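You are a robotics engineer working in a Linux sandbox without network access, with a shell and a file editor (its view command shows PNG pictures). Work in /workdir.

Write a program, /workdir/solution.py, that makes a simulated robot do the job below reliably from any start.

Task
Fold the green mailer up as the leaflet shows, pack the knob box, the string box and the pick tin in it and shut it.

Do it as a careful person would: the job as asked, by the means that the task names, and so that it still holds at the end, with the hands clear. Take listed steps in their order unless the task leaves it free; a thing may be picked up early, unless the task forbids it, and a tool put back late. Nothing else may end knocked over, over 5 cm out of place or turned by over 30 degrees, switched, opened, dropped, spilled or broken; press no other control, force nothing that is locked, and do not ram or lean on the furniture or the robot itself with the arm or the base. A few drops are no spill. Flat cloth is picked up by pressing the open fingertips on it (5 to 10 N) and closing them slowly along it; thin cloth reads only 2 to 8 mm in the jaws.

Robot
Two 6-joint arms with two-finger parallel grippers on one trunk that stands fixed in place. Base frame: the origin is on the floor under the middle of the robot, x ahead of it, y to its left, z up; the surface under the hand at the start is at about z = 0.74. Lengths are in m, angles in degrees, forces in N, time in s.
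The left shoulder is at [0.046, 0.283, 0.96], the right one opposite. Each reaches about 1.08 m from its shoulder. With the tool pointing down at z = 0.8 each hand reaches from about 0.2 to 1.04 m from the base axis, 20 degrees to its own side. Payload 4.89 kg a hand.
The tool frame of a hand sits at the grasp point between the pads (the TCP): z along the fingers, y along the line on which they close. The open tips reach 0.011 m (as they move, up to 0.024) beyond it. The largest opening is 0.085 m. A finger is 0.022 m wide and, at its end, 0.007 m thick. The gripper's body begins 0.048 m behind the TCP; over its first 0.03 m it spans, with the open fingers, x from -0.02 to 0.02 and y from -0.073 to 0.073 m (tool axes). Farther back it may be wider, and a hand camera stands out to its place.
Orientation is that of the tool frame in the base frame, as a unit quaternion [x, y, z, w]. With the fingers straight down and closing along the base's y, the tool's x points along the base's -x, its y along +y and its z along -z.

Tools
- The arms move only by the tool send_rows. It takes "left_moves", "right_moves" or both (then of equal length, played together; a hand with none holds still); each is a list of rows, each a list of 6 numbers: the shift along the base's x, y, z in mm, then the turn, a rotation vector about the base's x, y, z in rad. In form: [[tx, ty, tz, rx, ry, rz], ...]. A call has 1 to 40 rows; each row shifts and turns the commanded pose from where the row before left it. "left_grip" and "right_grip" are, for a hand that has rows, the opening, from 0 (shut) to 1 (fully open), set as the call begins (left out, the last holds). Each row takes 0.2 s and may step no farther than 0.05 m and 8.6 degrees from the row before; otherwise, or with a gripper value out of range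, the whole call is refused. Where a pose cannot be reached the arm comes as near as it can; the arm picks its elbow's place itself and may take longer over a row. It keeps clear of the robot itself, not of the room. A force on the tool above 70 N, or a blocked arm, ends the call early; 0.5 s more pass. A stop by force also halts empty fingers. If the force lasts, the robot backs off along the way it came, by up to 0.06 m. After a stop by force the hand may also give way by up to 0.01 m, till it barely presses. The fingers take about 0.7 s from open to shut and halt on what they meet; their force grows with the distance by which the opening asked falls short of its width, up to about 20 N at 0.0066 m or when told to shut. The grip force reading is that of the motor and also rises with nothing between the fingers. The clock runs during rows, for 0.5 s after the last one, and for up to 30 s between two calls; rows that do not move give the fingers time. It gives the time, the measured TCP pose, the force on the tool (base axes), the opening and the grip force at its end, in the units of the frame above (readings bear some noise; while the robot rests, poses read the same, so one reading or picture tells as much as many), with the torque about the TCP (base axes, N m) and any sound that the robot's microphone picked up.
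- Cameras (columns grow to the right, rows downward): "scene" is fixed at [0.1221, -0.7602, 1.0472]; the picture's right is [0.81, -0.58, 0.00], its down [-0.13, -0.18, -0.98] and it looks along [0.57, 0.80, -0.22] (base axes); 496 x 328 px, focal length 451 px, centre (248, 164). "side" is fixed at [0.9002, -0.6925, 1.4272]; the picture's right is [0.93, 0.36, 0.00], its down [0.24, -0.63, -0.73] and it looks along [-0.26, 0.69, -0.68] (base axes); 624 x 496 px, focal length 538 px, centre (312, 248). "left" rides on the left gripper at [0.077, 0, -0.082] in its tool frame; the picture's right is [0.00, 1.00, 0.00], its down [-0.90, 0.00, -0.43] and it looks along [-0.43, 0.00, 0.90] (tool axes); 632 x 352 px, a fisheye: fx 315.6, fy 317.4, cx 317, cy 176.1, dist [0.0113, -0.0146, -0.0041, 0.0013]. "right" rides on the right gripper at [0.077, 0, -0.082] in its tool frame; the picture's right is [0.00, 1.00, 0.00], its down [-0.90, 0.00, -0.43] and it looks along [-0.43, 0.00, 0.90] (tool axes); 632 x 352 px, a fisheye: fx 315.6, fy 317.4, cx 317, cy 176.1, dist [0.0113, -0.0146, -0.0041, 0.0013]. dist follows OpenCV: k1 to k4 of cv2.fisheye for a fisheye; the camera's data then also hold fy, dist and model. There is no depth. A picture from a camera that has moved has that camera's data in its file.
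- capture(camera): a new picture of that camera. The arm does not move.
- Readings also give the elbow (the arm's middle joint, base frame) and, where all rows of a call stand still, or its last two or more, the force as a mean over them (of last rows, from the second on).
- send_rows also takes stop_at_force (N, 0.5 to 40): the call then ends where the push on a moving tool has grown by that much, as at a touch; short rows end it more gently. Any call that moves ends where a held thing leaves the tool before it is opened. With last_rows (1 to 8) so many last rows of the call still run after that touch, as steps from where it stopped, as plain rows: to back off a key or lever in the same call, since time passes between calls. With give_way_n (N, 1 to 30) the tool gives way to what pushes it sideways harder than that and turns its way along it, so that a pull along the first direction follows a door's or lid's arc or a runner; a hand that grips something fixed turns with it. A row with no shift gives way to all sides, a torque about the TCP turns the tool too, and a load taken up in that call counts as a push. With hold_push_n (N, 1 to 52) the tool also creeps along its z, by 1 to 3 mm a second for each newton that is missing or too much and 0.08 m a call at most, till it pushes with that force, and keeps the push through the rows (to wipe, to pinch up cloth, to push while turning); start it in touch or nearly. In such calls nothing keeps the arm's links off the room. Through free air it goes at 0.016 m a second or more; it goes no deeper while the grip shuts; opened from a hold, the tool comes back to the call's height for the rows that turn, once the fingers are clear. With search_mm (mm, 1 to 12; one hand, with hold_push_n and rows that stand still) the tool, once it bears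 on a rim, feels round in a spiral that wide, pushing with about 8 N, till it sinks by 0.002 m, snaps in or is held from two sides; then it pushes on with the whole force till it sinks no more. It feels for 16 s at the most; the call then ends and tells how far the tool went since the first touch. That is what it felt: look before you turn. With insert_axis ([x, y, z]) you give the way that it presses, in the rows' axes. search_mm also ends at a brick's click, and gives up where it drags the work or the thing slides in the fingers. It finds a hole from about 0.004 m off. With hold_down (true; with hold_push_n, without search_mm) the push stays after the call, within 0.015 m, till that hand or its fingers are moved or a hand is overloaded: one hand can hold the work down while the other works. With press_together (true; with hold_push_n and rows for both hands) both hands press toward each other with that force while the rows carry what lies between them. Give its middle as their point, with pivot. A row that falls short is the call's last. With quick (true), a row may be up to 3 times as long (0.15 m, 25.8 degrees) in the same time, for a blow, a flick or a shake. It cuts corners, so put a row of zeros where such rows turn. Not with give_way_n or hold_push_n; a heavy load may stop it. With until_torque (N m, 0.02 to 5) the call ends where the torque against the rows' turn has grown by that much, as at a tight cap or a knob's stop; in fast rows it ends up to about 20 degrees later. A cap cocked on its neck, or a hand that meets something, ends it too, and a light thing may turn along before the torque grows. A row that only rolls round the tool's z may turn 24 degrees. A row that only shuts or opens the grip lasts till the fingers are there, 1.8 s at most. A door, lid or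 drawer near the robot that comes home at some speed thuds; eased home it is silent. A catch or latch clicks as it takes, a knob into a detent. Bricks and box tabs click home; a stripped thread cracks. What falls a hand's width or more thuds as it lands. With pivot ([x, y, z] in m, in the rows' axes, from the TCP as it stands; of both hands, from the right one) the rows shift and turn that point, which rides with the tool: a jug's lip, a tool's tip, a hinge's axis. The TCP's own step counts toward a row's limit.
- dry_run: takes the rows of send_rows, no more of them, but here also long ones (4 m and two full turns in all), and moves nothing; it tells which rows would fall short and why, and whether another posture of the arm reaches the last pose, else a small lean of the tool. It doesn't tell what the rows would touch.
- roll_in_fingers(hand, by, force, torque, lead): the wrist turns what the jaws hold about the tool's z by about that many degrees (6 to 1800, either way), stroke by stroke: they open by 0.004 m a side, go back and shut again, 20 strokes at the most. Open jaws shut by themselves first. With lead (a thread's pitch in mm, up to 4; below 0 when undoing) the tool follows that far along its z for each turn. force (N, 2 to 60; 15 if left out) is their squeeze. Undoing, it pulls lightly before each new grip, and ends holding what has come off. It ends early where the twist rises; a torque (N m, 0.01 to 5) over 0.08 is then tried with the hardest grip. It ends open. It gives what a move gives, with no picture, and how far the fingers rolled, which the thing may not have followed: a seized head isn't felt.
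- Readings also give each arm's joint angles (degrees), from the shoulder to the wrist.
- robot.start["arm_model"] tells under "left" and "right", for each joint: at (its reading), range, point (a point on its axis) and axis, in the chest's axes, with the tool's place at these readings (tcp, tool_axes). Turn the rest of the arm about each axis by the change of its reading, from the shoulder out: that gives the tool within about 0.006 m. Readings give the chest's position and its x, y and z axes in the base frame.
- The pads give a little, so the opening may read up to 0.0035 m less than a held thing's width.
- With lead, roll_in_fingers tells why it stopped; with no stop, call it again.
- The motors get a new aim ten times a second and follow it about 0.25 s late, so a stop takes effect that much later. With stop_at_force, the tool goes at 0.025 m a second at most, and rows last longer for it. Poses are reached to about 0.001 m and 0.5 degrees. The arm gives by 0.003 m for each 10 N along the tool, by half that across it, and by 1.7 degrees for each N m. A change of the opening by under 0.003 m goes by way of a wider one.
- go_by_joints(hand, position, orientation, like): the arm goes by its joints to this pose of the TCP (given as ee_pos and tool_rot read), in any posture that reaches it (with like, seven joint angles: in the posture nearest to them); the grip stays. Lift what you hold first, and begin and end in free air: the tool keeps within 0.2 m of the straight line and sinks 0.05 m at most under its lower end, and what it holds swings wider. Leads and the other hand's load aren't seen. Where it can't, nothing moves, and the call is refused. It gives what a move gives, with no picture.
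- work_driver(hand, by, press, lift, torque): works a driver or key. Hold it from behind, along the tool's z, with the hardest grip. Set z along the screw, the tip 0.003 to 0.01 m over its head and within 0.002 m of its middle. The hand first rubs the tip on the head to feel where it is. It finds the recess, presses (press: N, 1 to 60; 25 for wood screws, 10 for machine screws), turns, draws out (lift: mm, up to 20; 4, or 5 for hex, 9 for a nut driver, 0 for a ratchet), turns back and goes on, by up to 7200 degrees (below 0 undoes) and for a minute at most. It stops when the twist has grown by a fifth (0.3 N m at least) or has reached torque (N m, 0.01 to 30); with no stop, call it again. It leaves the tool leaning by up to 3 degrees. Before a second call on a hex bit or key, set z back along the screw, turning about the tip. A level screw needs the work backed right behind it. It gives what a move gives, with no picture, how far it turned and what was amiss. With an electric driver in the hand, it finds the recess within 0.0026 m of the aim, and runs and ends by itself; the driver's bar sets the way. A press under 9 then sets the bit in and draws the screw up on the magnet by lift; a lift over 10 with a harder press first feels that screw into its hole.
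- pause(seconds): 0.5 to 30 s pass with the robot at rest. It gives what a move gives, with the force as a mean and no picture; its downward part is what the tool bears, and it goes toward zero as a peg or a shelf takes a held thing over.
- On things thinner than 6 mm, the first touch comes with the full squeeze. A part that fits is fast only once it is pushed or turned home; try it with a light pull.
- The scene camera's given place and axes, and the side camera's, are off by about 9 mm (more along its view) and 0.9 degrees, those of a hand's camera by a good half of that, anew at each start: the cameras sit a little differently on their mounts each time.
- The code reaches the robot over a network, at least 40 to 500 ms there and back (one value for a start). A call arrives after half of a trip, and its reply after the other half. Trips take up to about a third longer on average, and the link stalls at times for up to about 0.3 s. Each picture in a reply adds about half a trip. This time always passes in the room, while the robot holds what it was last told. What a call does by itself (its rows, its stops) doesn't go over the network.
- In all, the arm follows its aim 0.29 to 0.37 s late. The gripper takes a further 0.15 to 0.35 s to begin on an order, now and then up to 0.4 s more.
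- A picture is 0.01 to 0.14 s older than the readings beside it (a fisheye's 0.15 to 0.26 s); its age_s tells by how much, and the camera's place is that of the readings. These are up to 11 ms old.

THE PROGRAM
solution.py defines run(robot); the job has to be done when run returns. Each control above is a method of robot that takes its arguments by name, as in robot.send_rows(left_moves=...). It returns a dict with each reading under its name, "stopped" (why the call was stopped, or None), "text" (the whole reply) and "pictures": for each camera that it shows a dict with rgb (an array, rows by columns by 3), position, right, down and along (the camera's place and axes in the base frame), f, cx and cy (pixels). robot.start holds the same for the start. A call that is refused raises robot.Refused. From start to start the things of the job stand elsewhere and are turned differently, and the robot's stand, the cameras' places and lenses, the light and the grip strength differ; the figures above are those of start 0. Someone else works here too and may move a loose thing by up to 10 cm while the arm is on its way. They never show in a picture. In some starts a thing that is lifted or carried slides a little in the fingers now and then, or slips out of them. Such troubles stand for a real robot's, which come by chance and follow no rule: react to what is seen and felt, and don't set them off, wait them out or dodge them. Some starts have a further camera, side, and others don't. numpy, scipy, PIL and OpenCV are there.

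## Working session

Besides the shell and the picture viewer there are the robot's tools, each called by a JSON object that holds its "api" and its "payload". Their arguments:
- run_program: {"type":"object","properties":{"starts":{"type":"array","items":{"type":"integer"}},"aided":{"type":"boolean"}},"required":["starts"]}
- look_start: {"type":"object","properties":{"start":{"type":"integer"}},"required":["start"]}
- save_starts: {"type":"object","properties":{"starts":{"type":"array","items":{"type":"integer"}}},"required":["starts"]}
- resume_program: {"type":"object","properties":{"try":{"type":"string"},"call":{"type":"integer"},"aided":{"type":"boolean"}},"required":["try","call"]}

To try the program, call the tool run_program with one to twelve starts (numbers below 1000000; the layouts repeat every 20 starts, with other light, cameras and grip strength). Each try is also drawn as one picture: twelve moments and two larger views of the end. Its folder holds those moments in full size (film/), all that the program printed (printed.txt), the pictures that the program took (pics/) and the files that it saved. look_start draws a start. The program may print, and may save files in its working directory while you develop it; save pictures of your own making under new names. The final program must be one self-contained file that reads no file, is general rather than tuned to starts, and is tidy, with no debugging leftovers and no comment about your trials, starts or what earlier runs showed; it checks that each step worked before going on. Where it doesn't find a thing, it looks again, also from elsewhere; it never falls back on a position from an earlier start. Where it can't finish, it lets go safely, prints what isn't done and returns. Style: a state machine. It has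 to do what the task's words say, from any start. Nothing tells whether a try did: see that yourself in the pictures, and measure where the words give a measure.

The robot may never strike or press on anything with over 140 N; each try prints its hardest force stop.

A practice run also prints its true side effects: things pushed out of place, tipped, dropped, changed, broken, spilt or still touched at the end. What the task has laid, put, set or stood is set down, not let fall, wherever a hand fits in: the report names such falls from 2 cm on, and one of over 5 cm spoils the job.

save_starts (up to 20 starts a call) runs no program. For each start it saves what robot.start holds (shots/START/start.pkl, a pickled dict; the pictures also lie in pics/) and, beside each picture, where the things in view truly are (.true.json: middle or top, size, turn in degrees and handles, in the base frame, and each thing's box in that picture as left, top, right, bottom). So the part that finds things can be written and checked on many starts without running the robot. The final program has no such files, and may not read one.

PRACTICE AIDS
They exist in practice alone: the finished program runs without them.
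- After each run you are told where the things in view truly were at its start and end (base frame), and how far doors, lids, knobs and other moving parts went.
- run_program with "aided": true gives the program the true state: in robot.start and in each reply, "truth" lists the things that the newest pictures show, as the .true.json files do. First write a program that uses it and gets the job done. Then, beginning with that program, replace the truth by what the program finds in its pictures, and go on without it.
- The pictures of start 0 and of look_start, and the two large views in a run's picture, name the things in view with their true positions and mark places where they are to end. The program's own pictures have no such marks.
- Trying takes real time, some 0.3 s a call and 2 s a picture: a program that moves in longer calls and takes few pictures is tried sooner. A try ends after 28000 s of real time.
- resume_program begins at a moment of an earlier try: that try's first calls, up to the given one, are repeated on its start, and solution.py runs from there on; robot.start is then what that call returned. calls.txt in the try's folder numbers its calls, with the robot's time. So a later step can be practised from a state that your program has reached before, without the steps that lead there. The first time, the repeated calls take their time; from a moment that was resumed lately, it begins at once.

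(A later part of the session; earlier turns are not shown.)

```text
truly, at the end (base frame, m): green mailer middle [0.494, -0.212, 0.741], turned -84.0 degrees; knob box middle [0.46, 0.191, 0.751], turned -141.0 degrees; green mailer inside top [0.498, -0.212, 0.743], turned -84.0 degrees; string box middle [0.725, 0.044, 0.749], turned 26.0 degrees; pick tin middle [0.622, 0.09, 0.748], turned 115.0 degrees; green mailer right inner wall middle [0.505, -0.332, 0.82], turned to 6.5 degrees (shut 90.0, open 0.0); green mailer right wall top middle [0.507, -0.348, 0.791], turned to 64.1 degrees (shut 90.0, open 0.0); green mailer right lid wing middle [0.568, -0.315, 0.852], turned to 0.3 degrees (shut 90.0, open 0.0); green mailer left lid wing middle [0.547, -0.097, 0.852], turned to 0.0 degrees (shut 90.0, open 0.0); green mailer right outer wall middle [0.505, -0.33, 0.765], turned to 49.6 degrees (shut 90.0, open 0.0); green mailer left inner wall middle [0.475, -0.018, 0.742], turned to -0.0 degrees (shut 90.0, open 0.0); green mailer right front ear middle [0.469, -0.31, 0.774], turned to 90.9 degrees (shut 90.0, open 0.0); green mailer left wall top middle [0.478, -0.05, 0.742], turned to 0.6 degrees (shut 90.0, open 0.0); green mailer left front ear middle [0.451, -0.123, 0.774], turned to 94.0 degrees (shut 90.0, open 0.0); green mailer right back ear middle [0.535, -0.306, 0.773], turned to 85.2 degrees (shut 90.0, open 0.0); green mailer left outer wall middle [0.481, -0.084, 0.742], turned to 0.2 degrees (shut 90.0, open 0.0)
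truly, parts that move: green mailer right wall top turns from 90 (shut) to 0 (open) degrees: -0 at the start, -0.3 to 136.3 on the way, 64.1 at the end; green mailer right outer wall turns from 90 (shut) to 0 (open) degrees: -0 at the start, -0.2 to 91.8 on the way, 49.6 at the end; green mailer right inner wall turns from 90 (shut) to 0 (open) degrees: -0 at the start, -23 to 71.3 on the way, 6.5 at the end; green mailer right back ear turns from 90 (shut) to 0 (open) degrees: 0 at the start, -66.8 to 170.7 on the way, 85.2 at the end; green mailer right front ear turns from 90 (shut) to 0 (open) degrees: -0 at the start, -69.5 to 170.7 on the way, 90.9 at the end; green mailer left inner wall turns from 90 (shut) to 0 (open) degrees: -0 at the start, -0 to 0.3 on the way, -0 at the end; green mailer front wall turns from 90 (shut) to 0 (open) degrees: 0 at the start, 0 to 158.6 on the way, 80.9 at the end; green mailer left wall top turns from 90 (shut) to 0 (open) degrees: -0 at the start, -0.2 to 2.4 on the way, 0.6 at the end
Could not lock the right side wall: the side wall did not lock.
Could not lock the right side wall: the side wall did not lock.
Could not lock the right side wall: the side wall did not lock.
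Could not lock the right side wall: a move was stopped (stopped in row 13 (right hand): the force on the tool passed its limit at 70 N (the readings are from after the stop); the commanded pose is now the measured one).
undone ['lock the right side wall']

start 105: the program ran to its end; ended at 1027 s after 465 calls; force stops 1, the hardest at 70 N; side effects: parts box is still touched; parts box right roll is still touched; picture: runs/042_start105/film.png
truly, at the start (base frame, m): green mailer middle [0.509, -0.044, 0.741], turned -144.0 degrees; knob box middle [0.568, 0.183, 0.751], turned -51.0 degrees; green mailer inside top [0.512, -0.047, 0.743], turned -144.0 degrees; string box middle [0.419, 0.13, 0.749], turned -63.0 degrees; pick tin middle [0.777, 0.044, 0.748], turned 73.0 degrees; tailpiece middle [0.56, 0.27, 0.746], turned -93.0 degrees; saddle bridge middle [0.56, 0.333, 0.747], turned -87.0 degrees; thumbwheel middle [0.69, 0.26, 0.765], turned -90.0 degrees; dome knob middle [0.66, 0.333, 0.749], turned -90.0 degrees; green mailer back wall middle [0.558, -0.11, 0.741], turned to -0.0 degrees (shut 90.0, open 0.0); green mailer lid middle [0.606, -0.174, 0.741], turned to -0.0 degrees (shut 90.0, open 0.0); thumbwheel middle [0.73, 0.26, 0.765], turned -90.0 degrees; green mailer right back ear middle [0.462, -0.178, 0.741], turned to 0.0 degrees (shut 90.0, open 0.0); dome knob middle [0.718, 0.333, 0.749], turned -90.0 degrees; green mailer right lid wing middle [0.517, -0.239, 0.741], turned to 0.0 degrees (shut 90.0, open 0.0); thumbwheel block middle [0.73, 0.26, 0.754], turned -90.0 degrees
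truly, at the end (base frame, m): green mailer middle [0.461, -0.155, 0.741], turned -87.0 degrees; knob box middle [0.568, 0.183, 0.751], turned -51.0 degrees; green mailer inside top [0.465, -0.155, 0.743], turned -87.0 degrees; string box middle [0.419, 0.246, 0.749], turned 4.0 degrees; pick tin middle [0.777, 0.044, 0.748], turned 73.0 degrees; green mailer front wall middle [0.41, -0.158, 0.772], turned to 91.2 degrees (shut 90.0, open 0.0); green mailer right inner wall middle [0.466, -0.247, 0.772], turned to 84.5 degrees (shut 90.0, open 0.0); green mailer right front ear middle [0.438, -0.252, 0.77], turned to 89.5 degrees (shut 90.0, open 0.0); green mailer right outer wall middle [0.467, -0.254, 0.772], turned to 89.5 degrees (shut 90.0, open 0.0); green mailer right wall top middle [0.466, -0.25, 0.802], turned to 94.8 degrees (shut 90.0, open 0.0); green mailer right back ear middle [0.496, -0.249, 0.771], turned to 89.4 degrees (shut 90.0, open 0.0); green mailer back wall middle [0.513, -0.152, 0.772], turned to 89.2 degrees (shut 90.0, open 0.0); green mailer left inner wall middle [0.453, -0.006, 0.796], turned to 20.5 degrees (shut 90.0, open 0.0); green mailer lid middle [0.515, -0.152, 0.852], turned to -0.8 degrees (shut 90.0, open 0.0); green mailer left lid wing middle [0.508, -0.043, 0.852], turned to 0.1 degrees (shut 90.0, open 0.0); green mailer right lid wing middle [0.521, -0.261, 0.852], turned to 0.3 degrees (shut 90.0, open 0.0)
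truly, parts that move: green mailer back wall turns from 90 (shut) to 0 (open) degrees: -0 at the start, -0 to 156.4 on the way, 89.2 at the end; green mailer lid turns from 90 (shut) to 0 (open) degrees: -0 at the start, -9.2 to 14.6 on the way, -0.8 at the end; green mailer right back ear turns from 90 (shut) to 0 (open) degrees: 0 at the start, -55.8 to 166.7 on the way, 89.4 at the end; green mailer right lid wing turns from 90 (shut) to 0 (open) degrees: 0 at the start, -0.1 to 0.5 on the way, 0.3 at the end; green mailer right outer wall turns from 90 (shut) to 0 (open) degrees: -0 at the start, -0.2 to 90.3 on the way, 89.5 at the end; green mailer left back ear turns from 90 (shut) to 0 (open) degrees: 0 at the start, -55.8 to 167.8 on the way, 92.7 at the end; green mailer tuck flap turns from 90 (shut) to 0 (open) degrees: -0 at the start, -0 to 88 on the way, 44.7 at the end; green mailer front wall turns from 90 (shut) to 0 (open) degrees: 0 at the start, 0 to 158.3 on the way, 91.2 at the end
Could not fold up the front wall: a move was stopped (stopped in row 4 (right hand): the force on the tool passed its limit at 70 N (the readings are from after the stop); the commanded pose is now the measured one).
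Could not raise the back wall: the back wall did not come off the table.
Could not lock the left side wall: the side wall did not lock.
Could not lock the left side wall: the mailer cannot be made out.
stop

start 108: the program ran to its end; ended at 68 s after 40 calls; force stops 0; side effects: none; picture: runs/042_start108/film.png
truly, at the start (base frame, m): green mailer middle [0.444, -0.223, 0.741], turned -126.0 degrees; knob box middle [0.736, 0.028, 0.751], turned -93.0 degrees; green mailer inside top [0.447, -0.225, 0.743], turned -126.0 degrees; string box middle [0.592, 0.126, 0.749], turned 99.0 degrees; pick tin middle [0.459, 0.042, 0.748], turned 109.0 degrees; thumbwheel middle [0.69, 0.21, 0.765], turned -90.0 degrees; tailpiece middle [0.56, 0.22, 0.746], turned -93.0 degrees; thumbwheel middle [0.73, 0.21, 0.765], turned -90.0 degrees; green mailer lid middle [0.576, -0.317, 0.741], turned to -0.0 degrees (shut 90.0, open 0.0); green mailer right lid wing middle [0.512, -0.406, 0.741], turned to 0.0 degrees (shut 90.0, open 0.0); green mailer tuck flap middle [0.638, -0.362, 0.741], turned to -0.0 degrees (shut 90.0, open 0.0); thumbwheel block middle [0.73, 0.21, 0.754], turned -90.0 degrees; switch tip middle [0.77, 0.21, 0.763], turned -90.0 degrees; dome knob middle [0.66, 0.283, 0.749], turned -90.0 degrees; green mailer back wall middle [0.511, -0.271, 0.741], turned to -0.0 degrees (shut 90.0, open 0.0); saddle bridge middle [0.56, 0.283, 0.747], turned -87.0 degrees
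truly, at the end (base frame, m): green mailer middle [0.444, -0.223, 0.741], turned -126.0 degrees; knob box middle [0.736, 0.028, 0.751], turned -93.0 degrees; green mailer inside top [0.447, -0.225, 0.743], turned -126.0 degrees; string box middle [0.592, 0.126, 0.749], turned 99.0 degrees; pick tin middle [0.438, 0.207, 0.748], turned -176.0 degrees; green mailer left inner wall middle [0.558, -0.064, 0.741], turned to -0.0 degrees (shut 90.0, open 0.0); green mailer right inner wall middle [0.33, -0.382, 0.741], turned to -0.0 degrees (shut 90.0, open 0.0); green mailer left wall top middle [0.539, -0.09, 0.741], turned to -0.0 degrees (shut 90.0, open 0.0); green mailer right wall top middle [0.349, -0.355, 0.741], turned to -0.0 degrees (shut 90.0, open 0.0); green mailer left outer wall middle [0.519, -0.118, 0.741], turned to -0.0 degrees (shut 90.0, open 0.0); green mailer right outer wall middle [0.369, -0.328, 0.741], turned to -0.0 degrees (shut 90.0, open 0.0); green mailer left front ear middle [0.447, -0.08, 0.741], turned to -0.0 degrees (shut 90.0, open 0.0); green mailer left back ear middle [0.578, -0.174, 0.741], turned to 0.0 degrees (shut 90.0, open 0.0); green mailer right front ear middle [0.31, -0.271, 0.741], turned to -0.0 degrees (shut 90.0, open 0.0); green mailer right back ear middle [0.441, -0.365, 0.741], turned to 0.0 degrees (shut 90.0, open 0.0); green mailer left lid wing middle [0.64, -0.228, 0.741], turned to 0.0 degrees (shut 90.0, open 0.0)
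truly, parts that move: green mailer lid turns from 90 (shut) to 0 (open) degrees: -0 at the start, -0 to -0 on the way, -0 at the end; green mailer right lid wing turns from 90 (shut) to 0 (open) degrees: 0 at the start, 0 to 0 on the way, 0 at the end; green mailer tuck flap turns from 90 (shut) to 0 (open) degrees: -0 at the start, -0 to -0 on the way, -0 at the end; green mailer back wall turns from 90 (shut) to 0 (open) degrees: -0 at the start, -0 to -0 on the way, -0 at the end; green mailer right back ear turns from 90 (shut) to 0 (open) degrees: 0 at the start, 0 to 0 on the way, 0 at the end; green mailer right outer wall turns from 90 (shut) to 0 (open) degrees: -0 at the start, -0 to -0 on the way, -0 at the end; green mailer right wall top turns from 90 (shut) to 0 (open) degrees: -0 at the start, -0 to -0 on the way, -0 at the end; green mailer front wall turns from 90 (shut) to 0 (open) degrees: 0 at the start, 0 to 0 on the way, 0 at the end
Could not turn the mailer to the robot: the left hand did not get where it was sent.
Could not turn the mailer to the robot: the left hand did not get where it was sent.
Could not turn the mailer to the robot: the left hand did not get where it was sent.
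undone ['turn the mailer to the robot']

start 113: the program ran to its end; ended at 395 s after 182 calls; force stops 0; side effects: none; picture: runs/042_start113/film.png
truly, at the start (base frame, m): green mailer middle [0.719, -0.035, 0.741], turned 131.0 degrees; knob box middle [0.536, 0.198, 0.751], turned -47.0 degrees; green mailer inside top [0.716, -0.038, 0.743], turned 131.0 degrees; string box middle [0.666, 0.298, 0.749], turned -81.0 degrees; pick tin middle [0.825, 0.222, 0.748], turned 112.0 degrees; green mailer back wall middle [0.657, -0.089, 0.741], turned to -0.0 degrees (shut 90.0, open 0.0); green mailer lid middle [0.597, -0.142, 0.741], turned to -0.0 degrees (shut 90.0, open 0.0); green mailer left lid wing middle [0.669, -0.224, 0.741], turned to 0.0 degrees (shut 90.0, open 0.0); green mailer left back ear middle [0.736, -0.177, 0.741], turned to 0.0 degrees (shut 90.0, open 0.0); tailpiece middle [0.66, 0.37, 0.746], turned -93.0 degrees; saddle bridge middle [0.66, 0.433, 0.747], turned -87.0 degrees; green mailer tuck flap middle [0.539, -0.193, 0.741], turned to -0.0 degrees (shut 90.0, open 0.0); green mailer left outer wall middle [0.804, -0.132, 0.741], turned to -0.0 degrees (shut 90.0, open 0.0); green mailer left wall top middle [0.827, -0.158, 0.741], turned to -0.0 degrees (shut 90.0, open 0.0); green mailer right lid wing middle [0.525, -0.06, 0.741], turned to 0.0 degrees (shut 90.0, open 0.0); green mailer right back ear middle [0.581, 0.0, 0.741], turned to 0.0 degrees (shut 90.0, open 0.0)
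truly, at the end (base frame, m): green mailer middle [0.495, -0.068, 0.741], turned -88.0 degrees; knob box middle [0.58, 0.273, 0.751], turned 4.0 degrees; green mailer inside top [0.499, -0.068, 0.743], turned -88.0 degrees; string box middle [0.666, 0.298, 0.749], turned -81.0 degrees; pick tin middle [0.825, 0.222, 0.748], turned 112.0 degrees; green mailer left front ear middle [0.428, 0.044, 0.77], turned to -32.0 degrees (shut 90.0, open 0.0); green mailer right front ear middle [0.435, -0.184, 0.77], turned to -32.0 degrees (shut 90.0, open 0.0); green mailer right inner wall middle [0.501, -0.264, 0.742], turned to 0.1 degrees (shut 90.0, open 0.0); green mailer left inner wall middle [0.489, 0.127, 0.742], turned to 0.1 degrees (shut 90.0, open 0.0); green mailer left wall top middle [0.49, 0.094, 0.742], turned to -0.2 degrees (shut 90.0, open 0.0); green mailer right wall top middle [0.5, -0.231, 0.742], turned to -0.2 degrees (shut 90.0, open 0.0); green mailer left outer wall middle [0.491, 0.061, 0.742], turned to 0.1 degrees (shut 90.0, open 0.0); green mailer right outer wall middle [0.499, -0.197, 0.742], turned to 0.1 degrees (shut 90.0, open 0.0); green mailer left back ear middle [0.572, 0.052, 0.742], turned to 0.3 degrees (shut 90.0, open 0.0); green mailer right back ear middle [0.579, -0.183, 0.742], turned to 0.2 degrees (shut 90.0, open 0.0); green mailer front wall middle [0.443, -0.07, 0.772], turned to 89.5 degrees (shut 90.0, open 0.0)
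truly, parts that move: green mailer back wall turns from 90 (shut) to 0 (open) degrees: -0 at the start, -0.1 to 0.1 on the way, 0 at the end; green mailer lid turns from 90 (shut) to 0 (open) degrees: -0 at the start, -0.1 to 0.1 on the way, -0.1 at the end; green mailer left lid wing turns from 90 (shut) to 0 (open) degrees: 0 at the start, 0 to 0.4 on the way, 0.4 at the end; green mailer left back ear turns from 90 (shut) to 0 (open) degrees: 0 at the start, 0 to 0.3 on the way, 0.3 at the end; green mailer tuck flap turns from 90 (shut) to 0 (open) degrees: -0 at the start, -0 to 88.4 on the way, 38.7 at the end; green mailer left outer wall turns from 90 (shut) to 0 (open) degrees: -0 at the start, -0 to 0.1 on the way, 0.1 at the end; green mailer left wall top turns from 90 (shut) to 0 (open) degrees: -0 at the start, -0.3 to -0 on the way, -0.2 at the end; green mailer right lid wing turns from 90 (shut) to 0 (open) degrees: 0 at the start, -0.1 to 0.2 on the way, 0.2 at the end
Could not raise the back wall: the back wall did not come off the table.
Could not raise the back wall: the back wall did not come off the table.
Could not raise the back wall: the back wall did not come off the table.
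undone ['raise the back wall']

start 115: the program ran to its end; ended at 980 s after 498 calls; force stops 1, the hardest at 73 N; side effects: none; picture: runs/042_start115/film.png
truly, at the start (base frame, m): green mailer middle [0.66, -0.166, 0.741], turned -125.0 degrees; knob box middle [0.577, 0.099, 0.751], turned -138.0 degrees; green mailer inside top [0.663, -0.168, 0.743], turned -125.0 degrees; string box middle [0.686, 0.131, 0.749], turned 0.0 degrees; pick tin middle [0.834, 0.119, 0.748], turned 91.0 degrees; saddle bridge middle [0.66, 0.333, 0.747], turned -87.0 degrees; tailpiece middle [0.66, 0.27, 0.746], turned -93.0 degrees; dome knob middle [0.76, 0.333, 0.749], turned -90.0 degrees; thumbwheel middle [0.79, 0.26, 0.765], turned -90.0 degrees; thumbwheel middle [0.83, 0.26, 0.765], turned -90.0 degrees; dome knob middle [0.818, 0.333, 0.749], turned -90.0 degrees; thumbwheel block middle [0.83, 0.26, 0.754], turned -90.0 degrees; switch tip middle [0.87, 0.26, 0.763], turned -90.0 degrees; dome knob middle [0.876, 0.333, 0.749], turned -90.0 degrees; green mailer right outer wall middle [0.585, -0.271, 0.741], turned to -0.0 degrees (shut 90.0, open 0.0); green mailer right front ear middle [0.526, -0.215, 0.741], turned to -0.0 degrees (shut 90.0, open 0.0)
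truly, at the end (base frame, m): green mailer middle [0.497, -0.157, 0.741], turned -88.0 degrees; knob box middle [0.573, 0.193, 0.751], turned -176.0 degrees; green mailer inside top [0.501, -0.157, 0.743], turned -88.0 degrees; string box middle [0.686, 0.131, 0.749], turned 0.0 degrees; pick tin middle [0.834, 0.119, 0.748], turned 91.0 degrees; green mailer right inner wall middle [0.503, -0.311, 0.79], turned to 23.0 degrees (shut 90.0, open 0.0); green mailer right lid wing middle [0.556, -0.264, 0.852], turned to 0.3 degrees (shut 90.0, open 0.0); green mailer left lid wing middle [0.548, -0.046, 0.852], turned to 0.0 degrees (shut 90.0, open 0.0); green mailer right wall top middle [0.503, -0.316, 0.758], turned to 65.2 degrees (shut 90.0, open 0.0); green mailer left inner wall middle [0.489, 0.038, 0.742], turned to -0.0 degrees (shut 90.0, open 0.0); green mailer left front ear middle [0.462, -0.058, 0.772], turned to 75.9 degrees (shut 90.0, open 0.0); green mailer right front ear middle [0.47, -0.253, 0.772], turned to 89.2 degrees (shut 90.0, open 0.0); green mailer left wall top middle [0.491, 0.006, 0.742], turned to 0.5 degrees (shut 90.0, open 0.0); green mailer right outer wall middle [0.502, -0.285, 0.748], turned to 12.2 degrees (shut 90.0, open 0.0); green mailer left outer wall middle [0.492, -0.028, 0.742], turned to 0.3 degrees (shut 90.0, open 0.0); green mailer right back ear middle [0.53, -0.251, 0.771], turned to 89.3 degrees (shut 90.0, open 0.0)
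truly, parts that move: green mailer right outer wall turns from 90 (shut) to 0 (open) degrees: -0 at the start, -0.2 to 89.9 on the way, 12.2 at the end; green mailer right front ear turns from 90 (shut) to 0 (open) degrees: -0 at the start, -68.1 to 166.2 on the way, 89.2 at the end; green mailer right wall top turns from 90 (shut) to 0 (open) degrees: -0 at the start, -0.3 to 140.1 on the way, 65.2 at the end; green mailer front wall turns from 90 (shut) to 0 (open) degrees: 0 at the start, 0 to 158.1 on the way, 86.8 at the end; green mailer right inner wall turns from 90 (shut) to 0 (open) degrees: -0 at the start, -28.2 to 77.7 on the way, 23 at the end; green mailer right back ear turns from 90 (shut) to 0 (open) degrees: 0 at the start, -67.4 to 167.8 on the way, 89.3 at the end; green mailer right lid wing turns from 90 (shut) to 0 (open) degrees: 0 at the start, 0 to 0.4 on the way, 0.3 at the end; green mailer left front ear turns from 90 (shut) to 0 (open) degrees: -0 at the start, -68.1 to 166 on the way, 75.9 at the end
Could not lock the right side wall: the side wall did not lock.
Could not lock the right side wall: the left hand did not get where it was sent.
Could not lock the right side wall: the side wall did not lock.
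Could not lock the right side wall: the mailer cannot be made out.
undone ['lock the right side wall']

start 116: the program ran to its end; ended at 653 s after 324 calls; force stops 0; side effects: parts box left inner is still touched; picture: runs/042_start116/film.png
truly, at the start (base frame, m): green mailer middle [0.48, -0.156, 0.741], turned -81.0 degrees; knob box middle [0.541, 0.128, 0.751], turned 80.0 degrees; green mailer inside top [0.484, -0.155, 0.743], turned -81.0 degrees; string box middle [0.64, 0.177, 0.749], turned 0.0 degrees; pick tin middle [0.421, 0.128, 0.748], turned 144.0 degrees; green mailer right lid wing middle [0.658, -0.238, 0.741], turned to 0.0 degrees (shut 90.0, open 0.0); green mailer right back ear middle [0.578, -0.259, 0.741], turned to 0.0 degrees (shut 90.0, open 0.0); green mailer right inner wall middle [0.511, -0.349, 0.741], turned to -0.0 degrees (shut 90.0, open 0.0); green mailer right wall top middle [0.506, -0.317, 0.741], turned to -0.0 degrees (shut 90.0, open 0.0); green mailer right outer wall middle [0.5, -0.283, 0.741], turned to -0.0 degrees (shut 90.0, open 0.0); tailpiece middle [0.56, 0.27, 0.746], turned -93.0 degrees; saddle bridge middle [0.56, 0.333, 0.747], turned -87.0 degrees; green mailer lid middle [0.641, -0.13, 0.741], turned to -0.0 degrees (shut 90.0, open 0.0); thumbwheel middle [0.69, 0.26, 0.765], turned -90.0 degrees; green mailer back wall middle [0.561, -0.143, 0.741], turned to -0.0 degrees (shut 90.0, open 0.0); green mailer right front ear middle [0.419, -0.285, 0.741], turned to -0.0 degrees (shut 90.0, open 0.0)
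truly, at the end (base frame, m): green mailer middle [0.305, -0.26, 0.759], turned -58.0 degrees; knob box middle [0.671, 0.096, 0.751], turned -177.0 degrees; green mailer inside top [0.309, -0.258, 0.76], turned -58.0 degrees; string box middle [0.64, 0.177, 0.749], turned 0.0 degrees; pick tin middle [0.413, 0.246, 0.748], turned -175.0 degrees; green mailer left back ear middle [0.32, -0.132, 0.786], turned to 69.4 degrees (shut 90.0, open 0.0); green mailer back wall middle [0.374, -0.216, 0.753], turned to 6.6 degrees (shut 90.0, open 0.0); green mailer left front ear middle [0.231, -0.201, 0.808], turned to 91.2 degrees (shut 90.0, open 0.0); green mailer right inner wall middle [0.402, -0.402, 0.795], turned to 30.5 degrees (shut 90.0, open 0.0); green mailer front wall middle [0.261, -0.292, 0.795], turned to 75.8 degrees (shut 90.0, open 0.0); green mailer left outer wall middle [0.238, -0.151, 0.776], turned to 3.4 degrees (shut 90.0, open 0.0); green mailer right wall top middle [0.392, -0.393, 0.765], turned to 26.2 degrees (shut 90.0, open 0.0); green mailer right front ear middle [0.33, -0.361, 0.786], turned to 89.8 degrees (shut 90.0, open 0.0); green mailer left wall top middle [0.22, -0.123, 0.782], turned to 2.1 degrees (shut 90.0, open 0.0); green mailer lid middle [0.442, -0.174, 0.758], turned to 6.5 degrees (shut 90.0, open 0.0); green mailer right outer wall middle [0.374, -0.367, 0.755], turned to 21.3 degrees (shut 90.0, open 0.0)
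truly, parts that move: green mailer right lid wing turns from 90 (shut) to 0 (open) degrees: 0 at the start, 0 to 0.6 on the way, 0.5 at the end; green mailer right back ear turns from 90 (shut) to 0 (open) degrees: 0 at the start, -60 to 169 on the way, 92.6 at the end; green mailer right inner wall turns from 90 (shut) to 0 (open) degrees: -0 at the start, -25.9 to 81.6 on the way, 30.5 at the end; green mailer right wall top turns from 90 (shut) to 0 (open) degrees: -0 at the start, -0.3 to 137.7 on the way, 26.2 at the end; green mailer right outer wall turns from 90 (shut) to 0 (open) degrees: -0 at the start, -0.2 to 90.3 on the way, 21.3 at the end; green mailer lid turns from 90 (shut) to 0 (open) degrees: -0 at the start, -11.2 to 14.3 on the way, 6.5 at the end; green mailer back wall turns from 90 (shut) to 0 (open) degrees: -0 at the start, -22.3 to 157.5 on the way, 6.6 at the end; green mailer right front ear turns from 90 (shut) to 0 (open) degrees: -0 at the start, -68.4 to 170 on the way, 89.8 at the end
Could not lock the right side wall: the mailer cannot be made out.
Could not lock the right side wall: the mailer cannot be made out.
Could not lock the right side wall: the mailer cannot be made out.
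Could not lock the right side wall: the mailer cannot be made out.
Could not take the hands away: the left hand did not get where it was sent.
undone ['lock the right side wall']

start 117: the program ran to its end; ended at 908 s after 420 calls; force stops 1, the hardest at 70 N; side effects: parts box is still touched; parts box left front ear is still touched; picture: runs/042_start117/film.png
truly, at the start (base frame, m): green mailer middle [0.486, -0.126, 0.741], turned 13.0 degrees; knob box middle [0.678, 0.069, 0.751], turned 173.0 degrees; green mailer inside top [0.485, -0.122, 0.743], turned 13.0 degrees; string box middle [0.489, 0.221, 0.749], turned 135.0 degrees; pick tin middle [0.734, 0.208, 0.748], turned -152.0 degrees; green mailer front wall middle [0.504, -0.206, 0.741], turned to 0.0 degrees (shut 90.0, open 0.0); green mailer right front ear middle [0.618, -0.179, 0.741], turned to -0.0 degrees (shut 90.0, open 0.0); green mailer right outer wall middle [0.612, -0.097, 0.741], turned to -0.0 degrees (shut 90.0, open 0.0); green mailer right wall top middle [0.645, -0.09, 0.741], turned to -0.0 degrees (shut 90.0, open 0.0); green mailer back wall middle [0.468, -0.046, 0.741], turned to -0.0 degrees (shut 90.0, open 0.0); green mailer right back ear middle [0.583, -0.021, 0.741], turned to 0.0 degrees (shut 90.0, open 0.0); green mailer right inner wall middle [0.677, -0.083, 0.741], turned to -0.0 degrees (shut 90.0, open 0.0); green mailer left front ear middle [0.389, -0.231, 0.741], turned to -0.0 degrees (shut 90.0, open 0.0); green mailer left outer wall middle [0.36, -0.155, 0.741], turned to -0.0 degrees (shut 90.0, open 0.0); green mailer left back ear middle [0.354, -0.073, 0.741], turned to 0.0 degrees (shut 90.0, open 0.0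); green mailer left wall top middle [0.327, -0.162, 0.741], turned to -0.0 degrees (shut 90.0, open 0.0)
truly, at the end (base frame, m): green mailer middle [0.449, -0.132, 0.741], turned -81.0 degrees; knob box middle [0.665, 0.127, 0.751], turned -172.0 degrees; green mailer inside top [0.453, -0.131, 0.743], turned -81.0 degrees; string box middle [0.489, 0.221, 0.749], turned 135.0 degrees; pick tin middle [0.734, 0.208, 0.748], turned -152.0 degrees; green mailer front wall middle [0.399, -0.14, 0.772], turned to 91.6 degrees (shut 90.0, open 0.0); green mailer left front ear middle [0.403, -0.035, 0.77], turned to 69.2 degrees (shut 90.0, open 0.0); green mailer left back ear middle [0.463, -0.032, 0.771], turned to 88.1 degrees (shut 90.0, open 0.0); green mailer back wall middle [0.5, -0.123, 0.772], turned to 88.7 degrees (shut 90.0, open 0.0); green mailer left outer wall middle [0.428, -0.004, 0.742], turned to 0.2 degrees (shut 90.0, open 0.0); green mailer right inner wall middle [0.473, -0.277, 0.795], turned to 20.4 degrees (shut 90.0, open 0.0); green mailer lid middle [0.503, -0.123, 0.852], turned to -0.4 degrees (shut 90.0, open 0.0); green mailer left wall top middle [0.422, 0.029, 0.742], turned to 0.3 degrees (shut 90.0, open 0.0); green mailer left lid wing middle [0.485, -0.015, 0.852], turned to 0.1 degrees (shut 90.0, open 0.0); green mailer right lid wing middle [0.52, -0.231, 0.852], turned to 0.5 degrees (shut 90.0, open 0.0); green mailer right wall top middle [0.474, -0.286, 0.764], turned to 69.9 degrees (shut 90.0, open 0.0)
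truly, parts that move: green mailer front wall turns from 90 (shut) to 0 (open) degrees: 0 at the start, 0 to 158.8 on the way, 91.6 at the end; green mailer right front ear turns from 90 (shut) to 0 (open) degrees: -0 at the start, -70.2 to 170.1 on the way, 94.8 at the end; green mailer right outer wall turns from 90 (shut) to 0 (open) degrees: -0 at the start, -0.2 to 90.4 on the way, 17.9 at the end; green mailer right wall top turns from 90 (shut) to 0 (open) degrees: -0 at the start, -0.5 to 137.7 on the way, 69.9 at the end; green mailer back wall turns from 90 (shut) to 0 (open) degrees: -0 at the start, -0.1 to 156.5 on the way, 88.7 at the end; green mailer right back ear turns from 90 (shut) to 0 (open) degrees: 0 at the start, -55.8 to 169.1 on the way, 90.9 at the end; green mailer right inner wall turns from 90 (shut) to 0 (open) degrees: -0 at the start, -26.6 to 105.4 on the way, 20.4 at the end; green mailer left front ear turns from 90 (shut) to 0 (open) degrees: -0 at the start, -70.2 to 164.7 on the way, 69.2 at the end
Could not turn the mailer to the robot: a move was stopped (stopped in row 26 (right hand): the force on the tool passed its limit at 70 N (the readings are from after the stop); the commanded pose is now the measured one).
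Could not raise the back wall: the back wall did not come off the table.
Could not lock the right side wall: the side wall did not lock.
Could not lock the right side wall: the mailer cannot be made out.
stop
```

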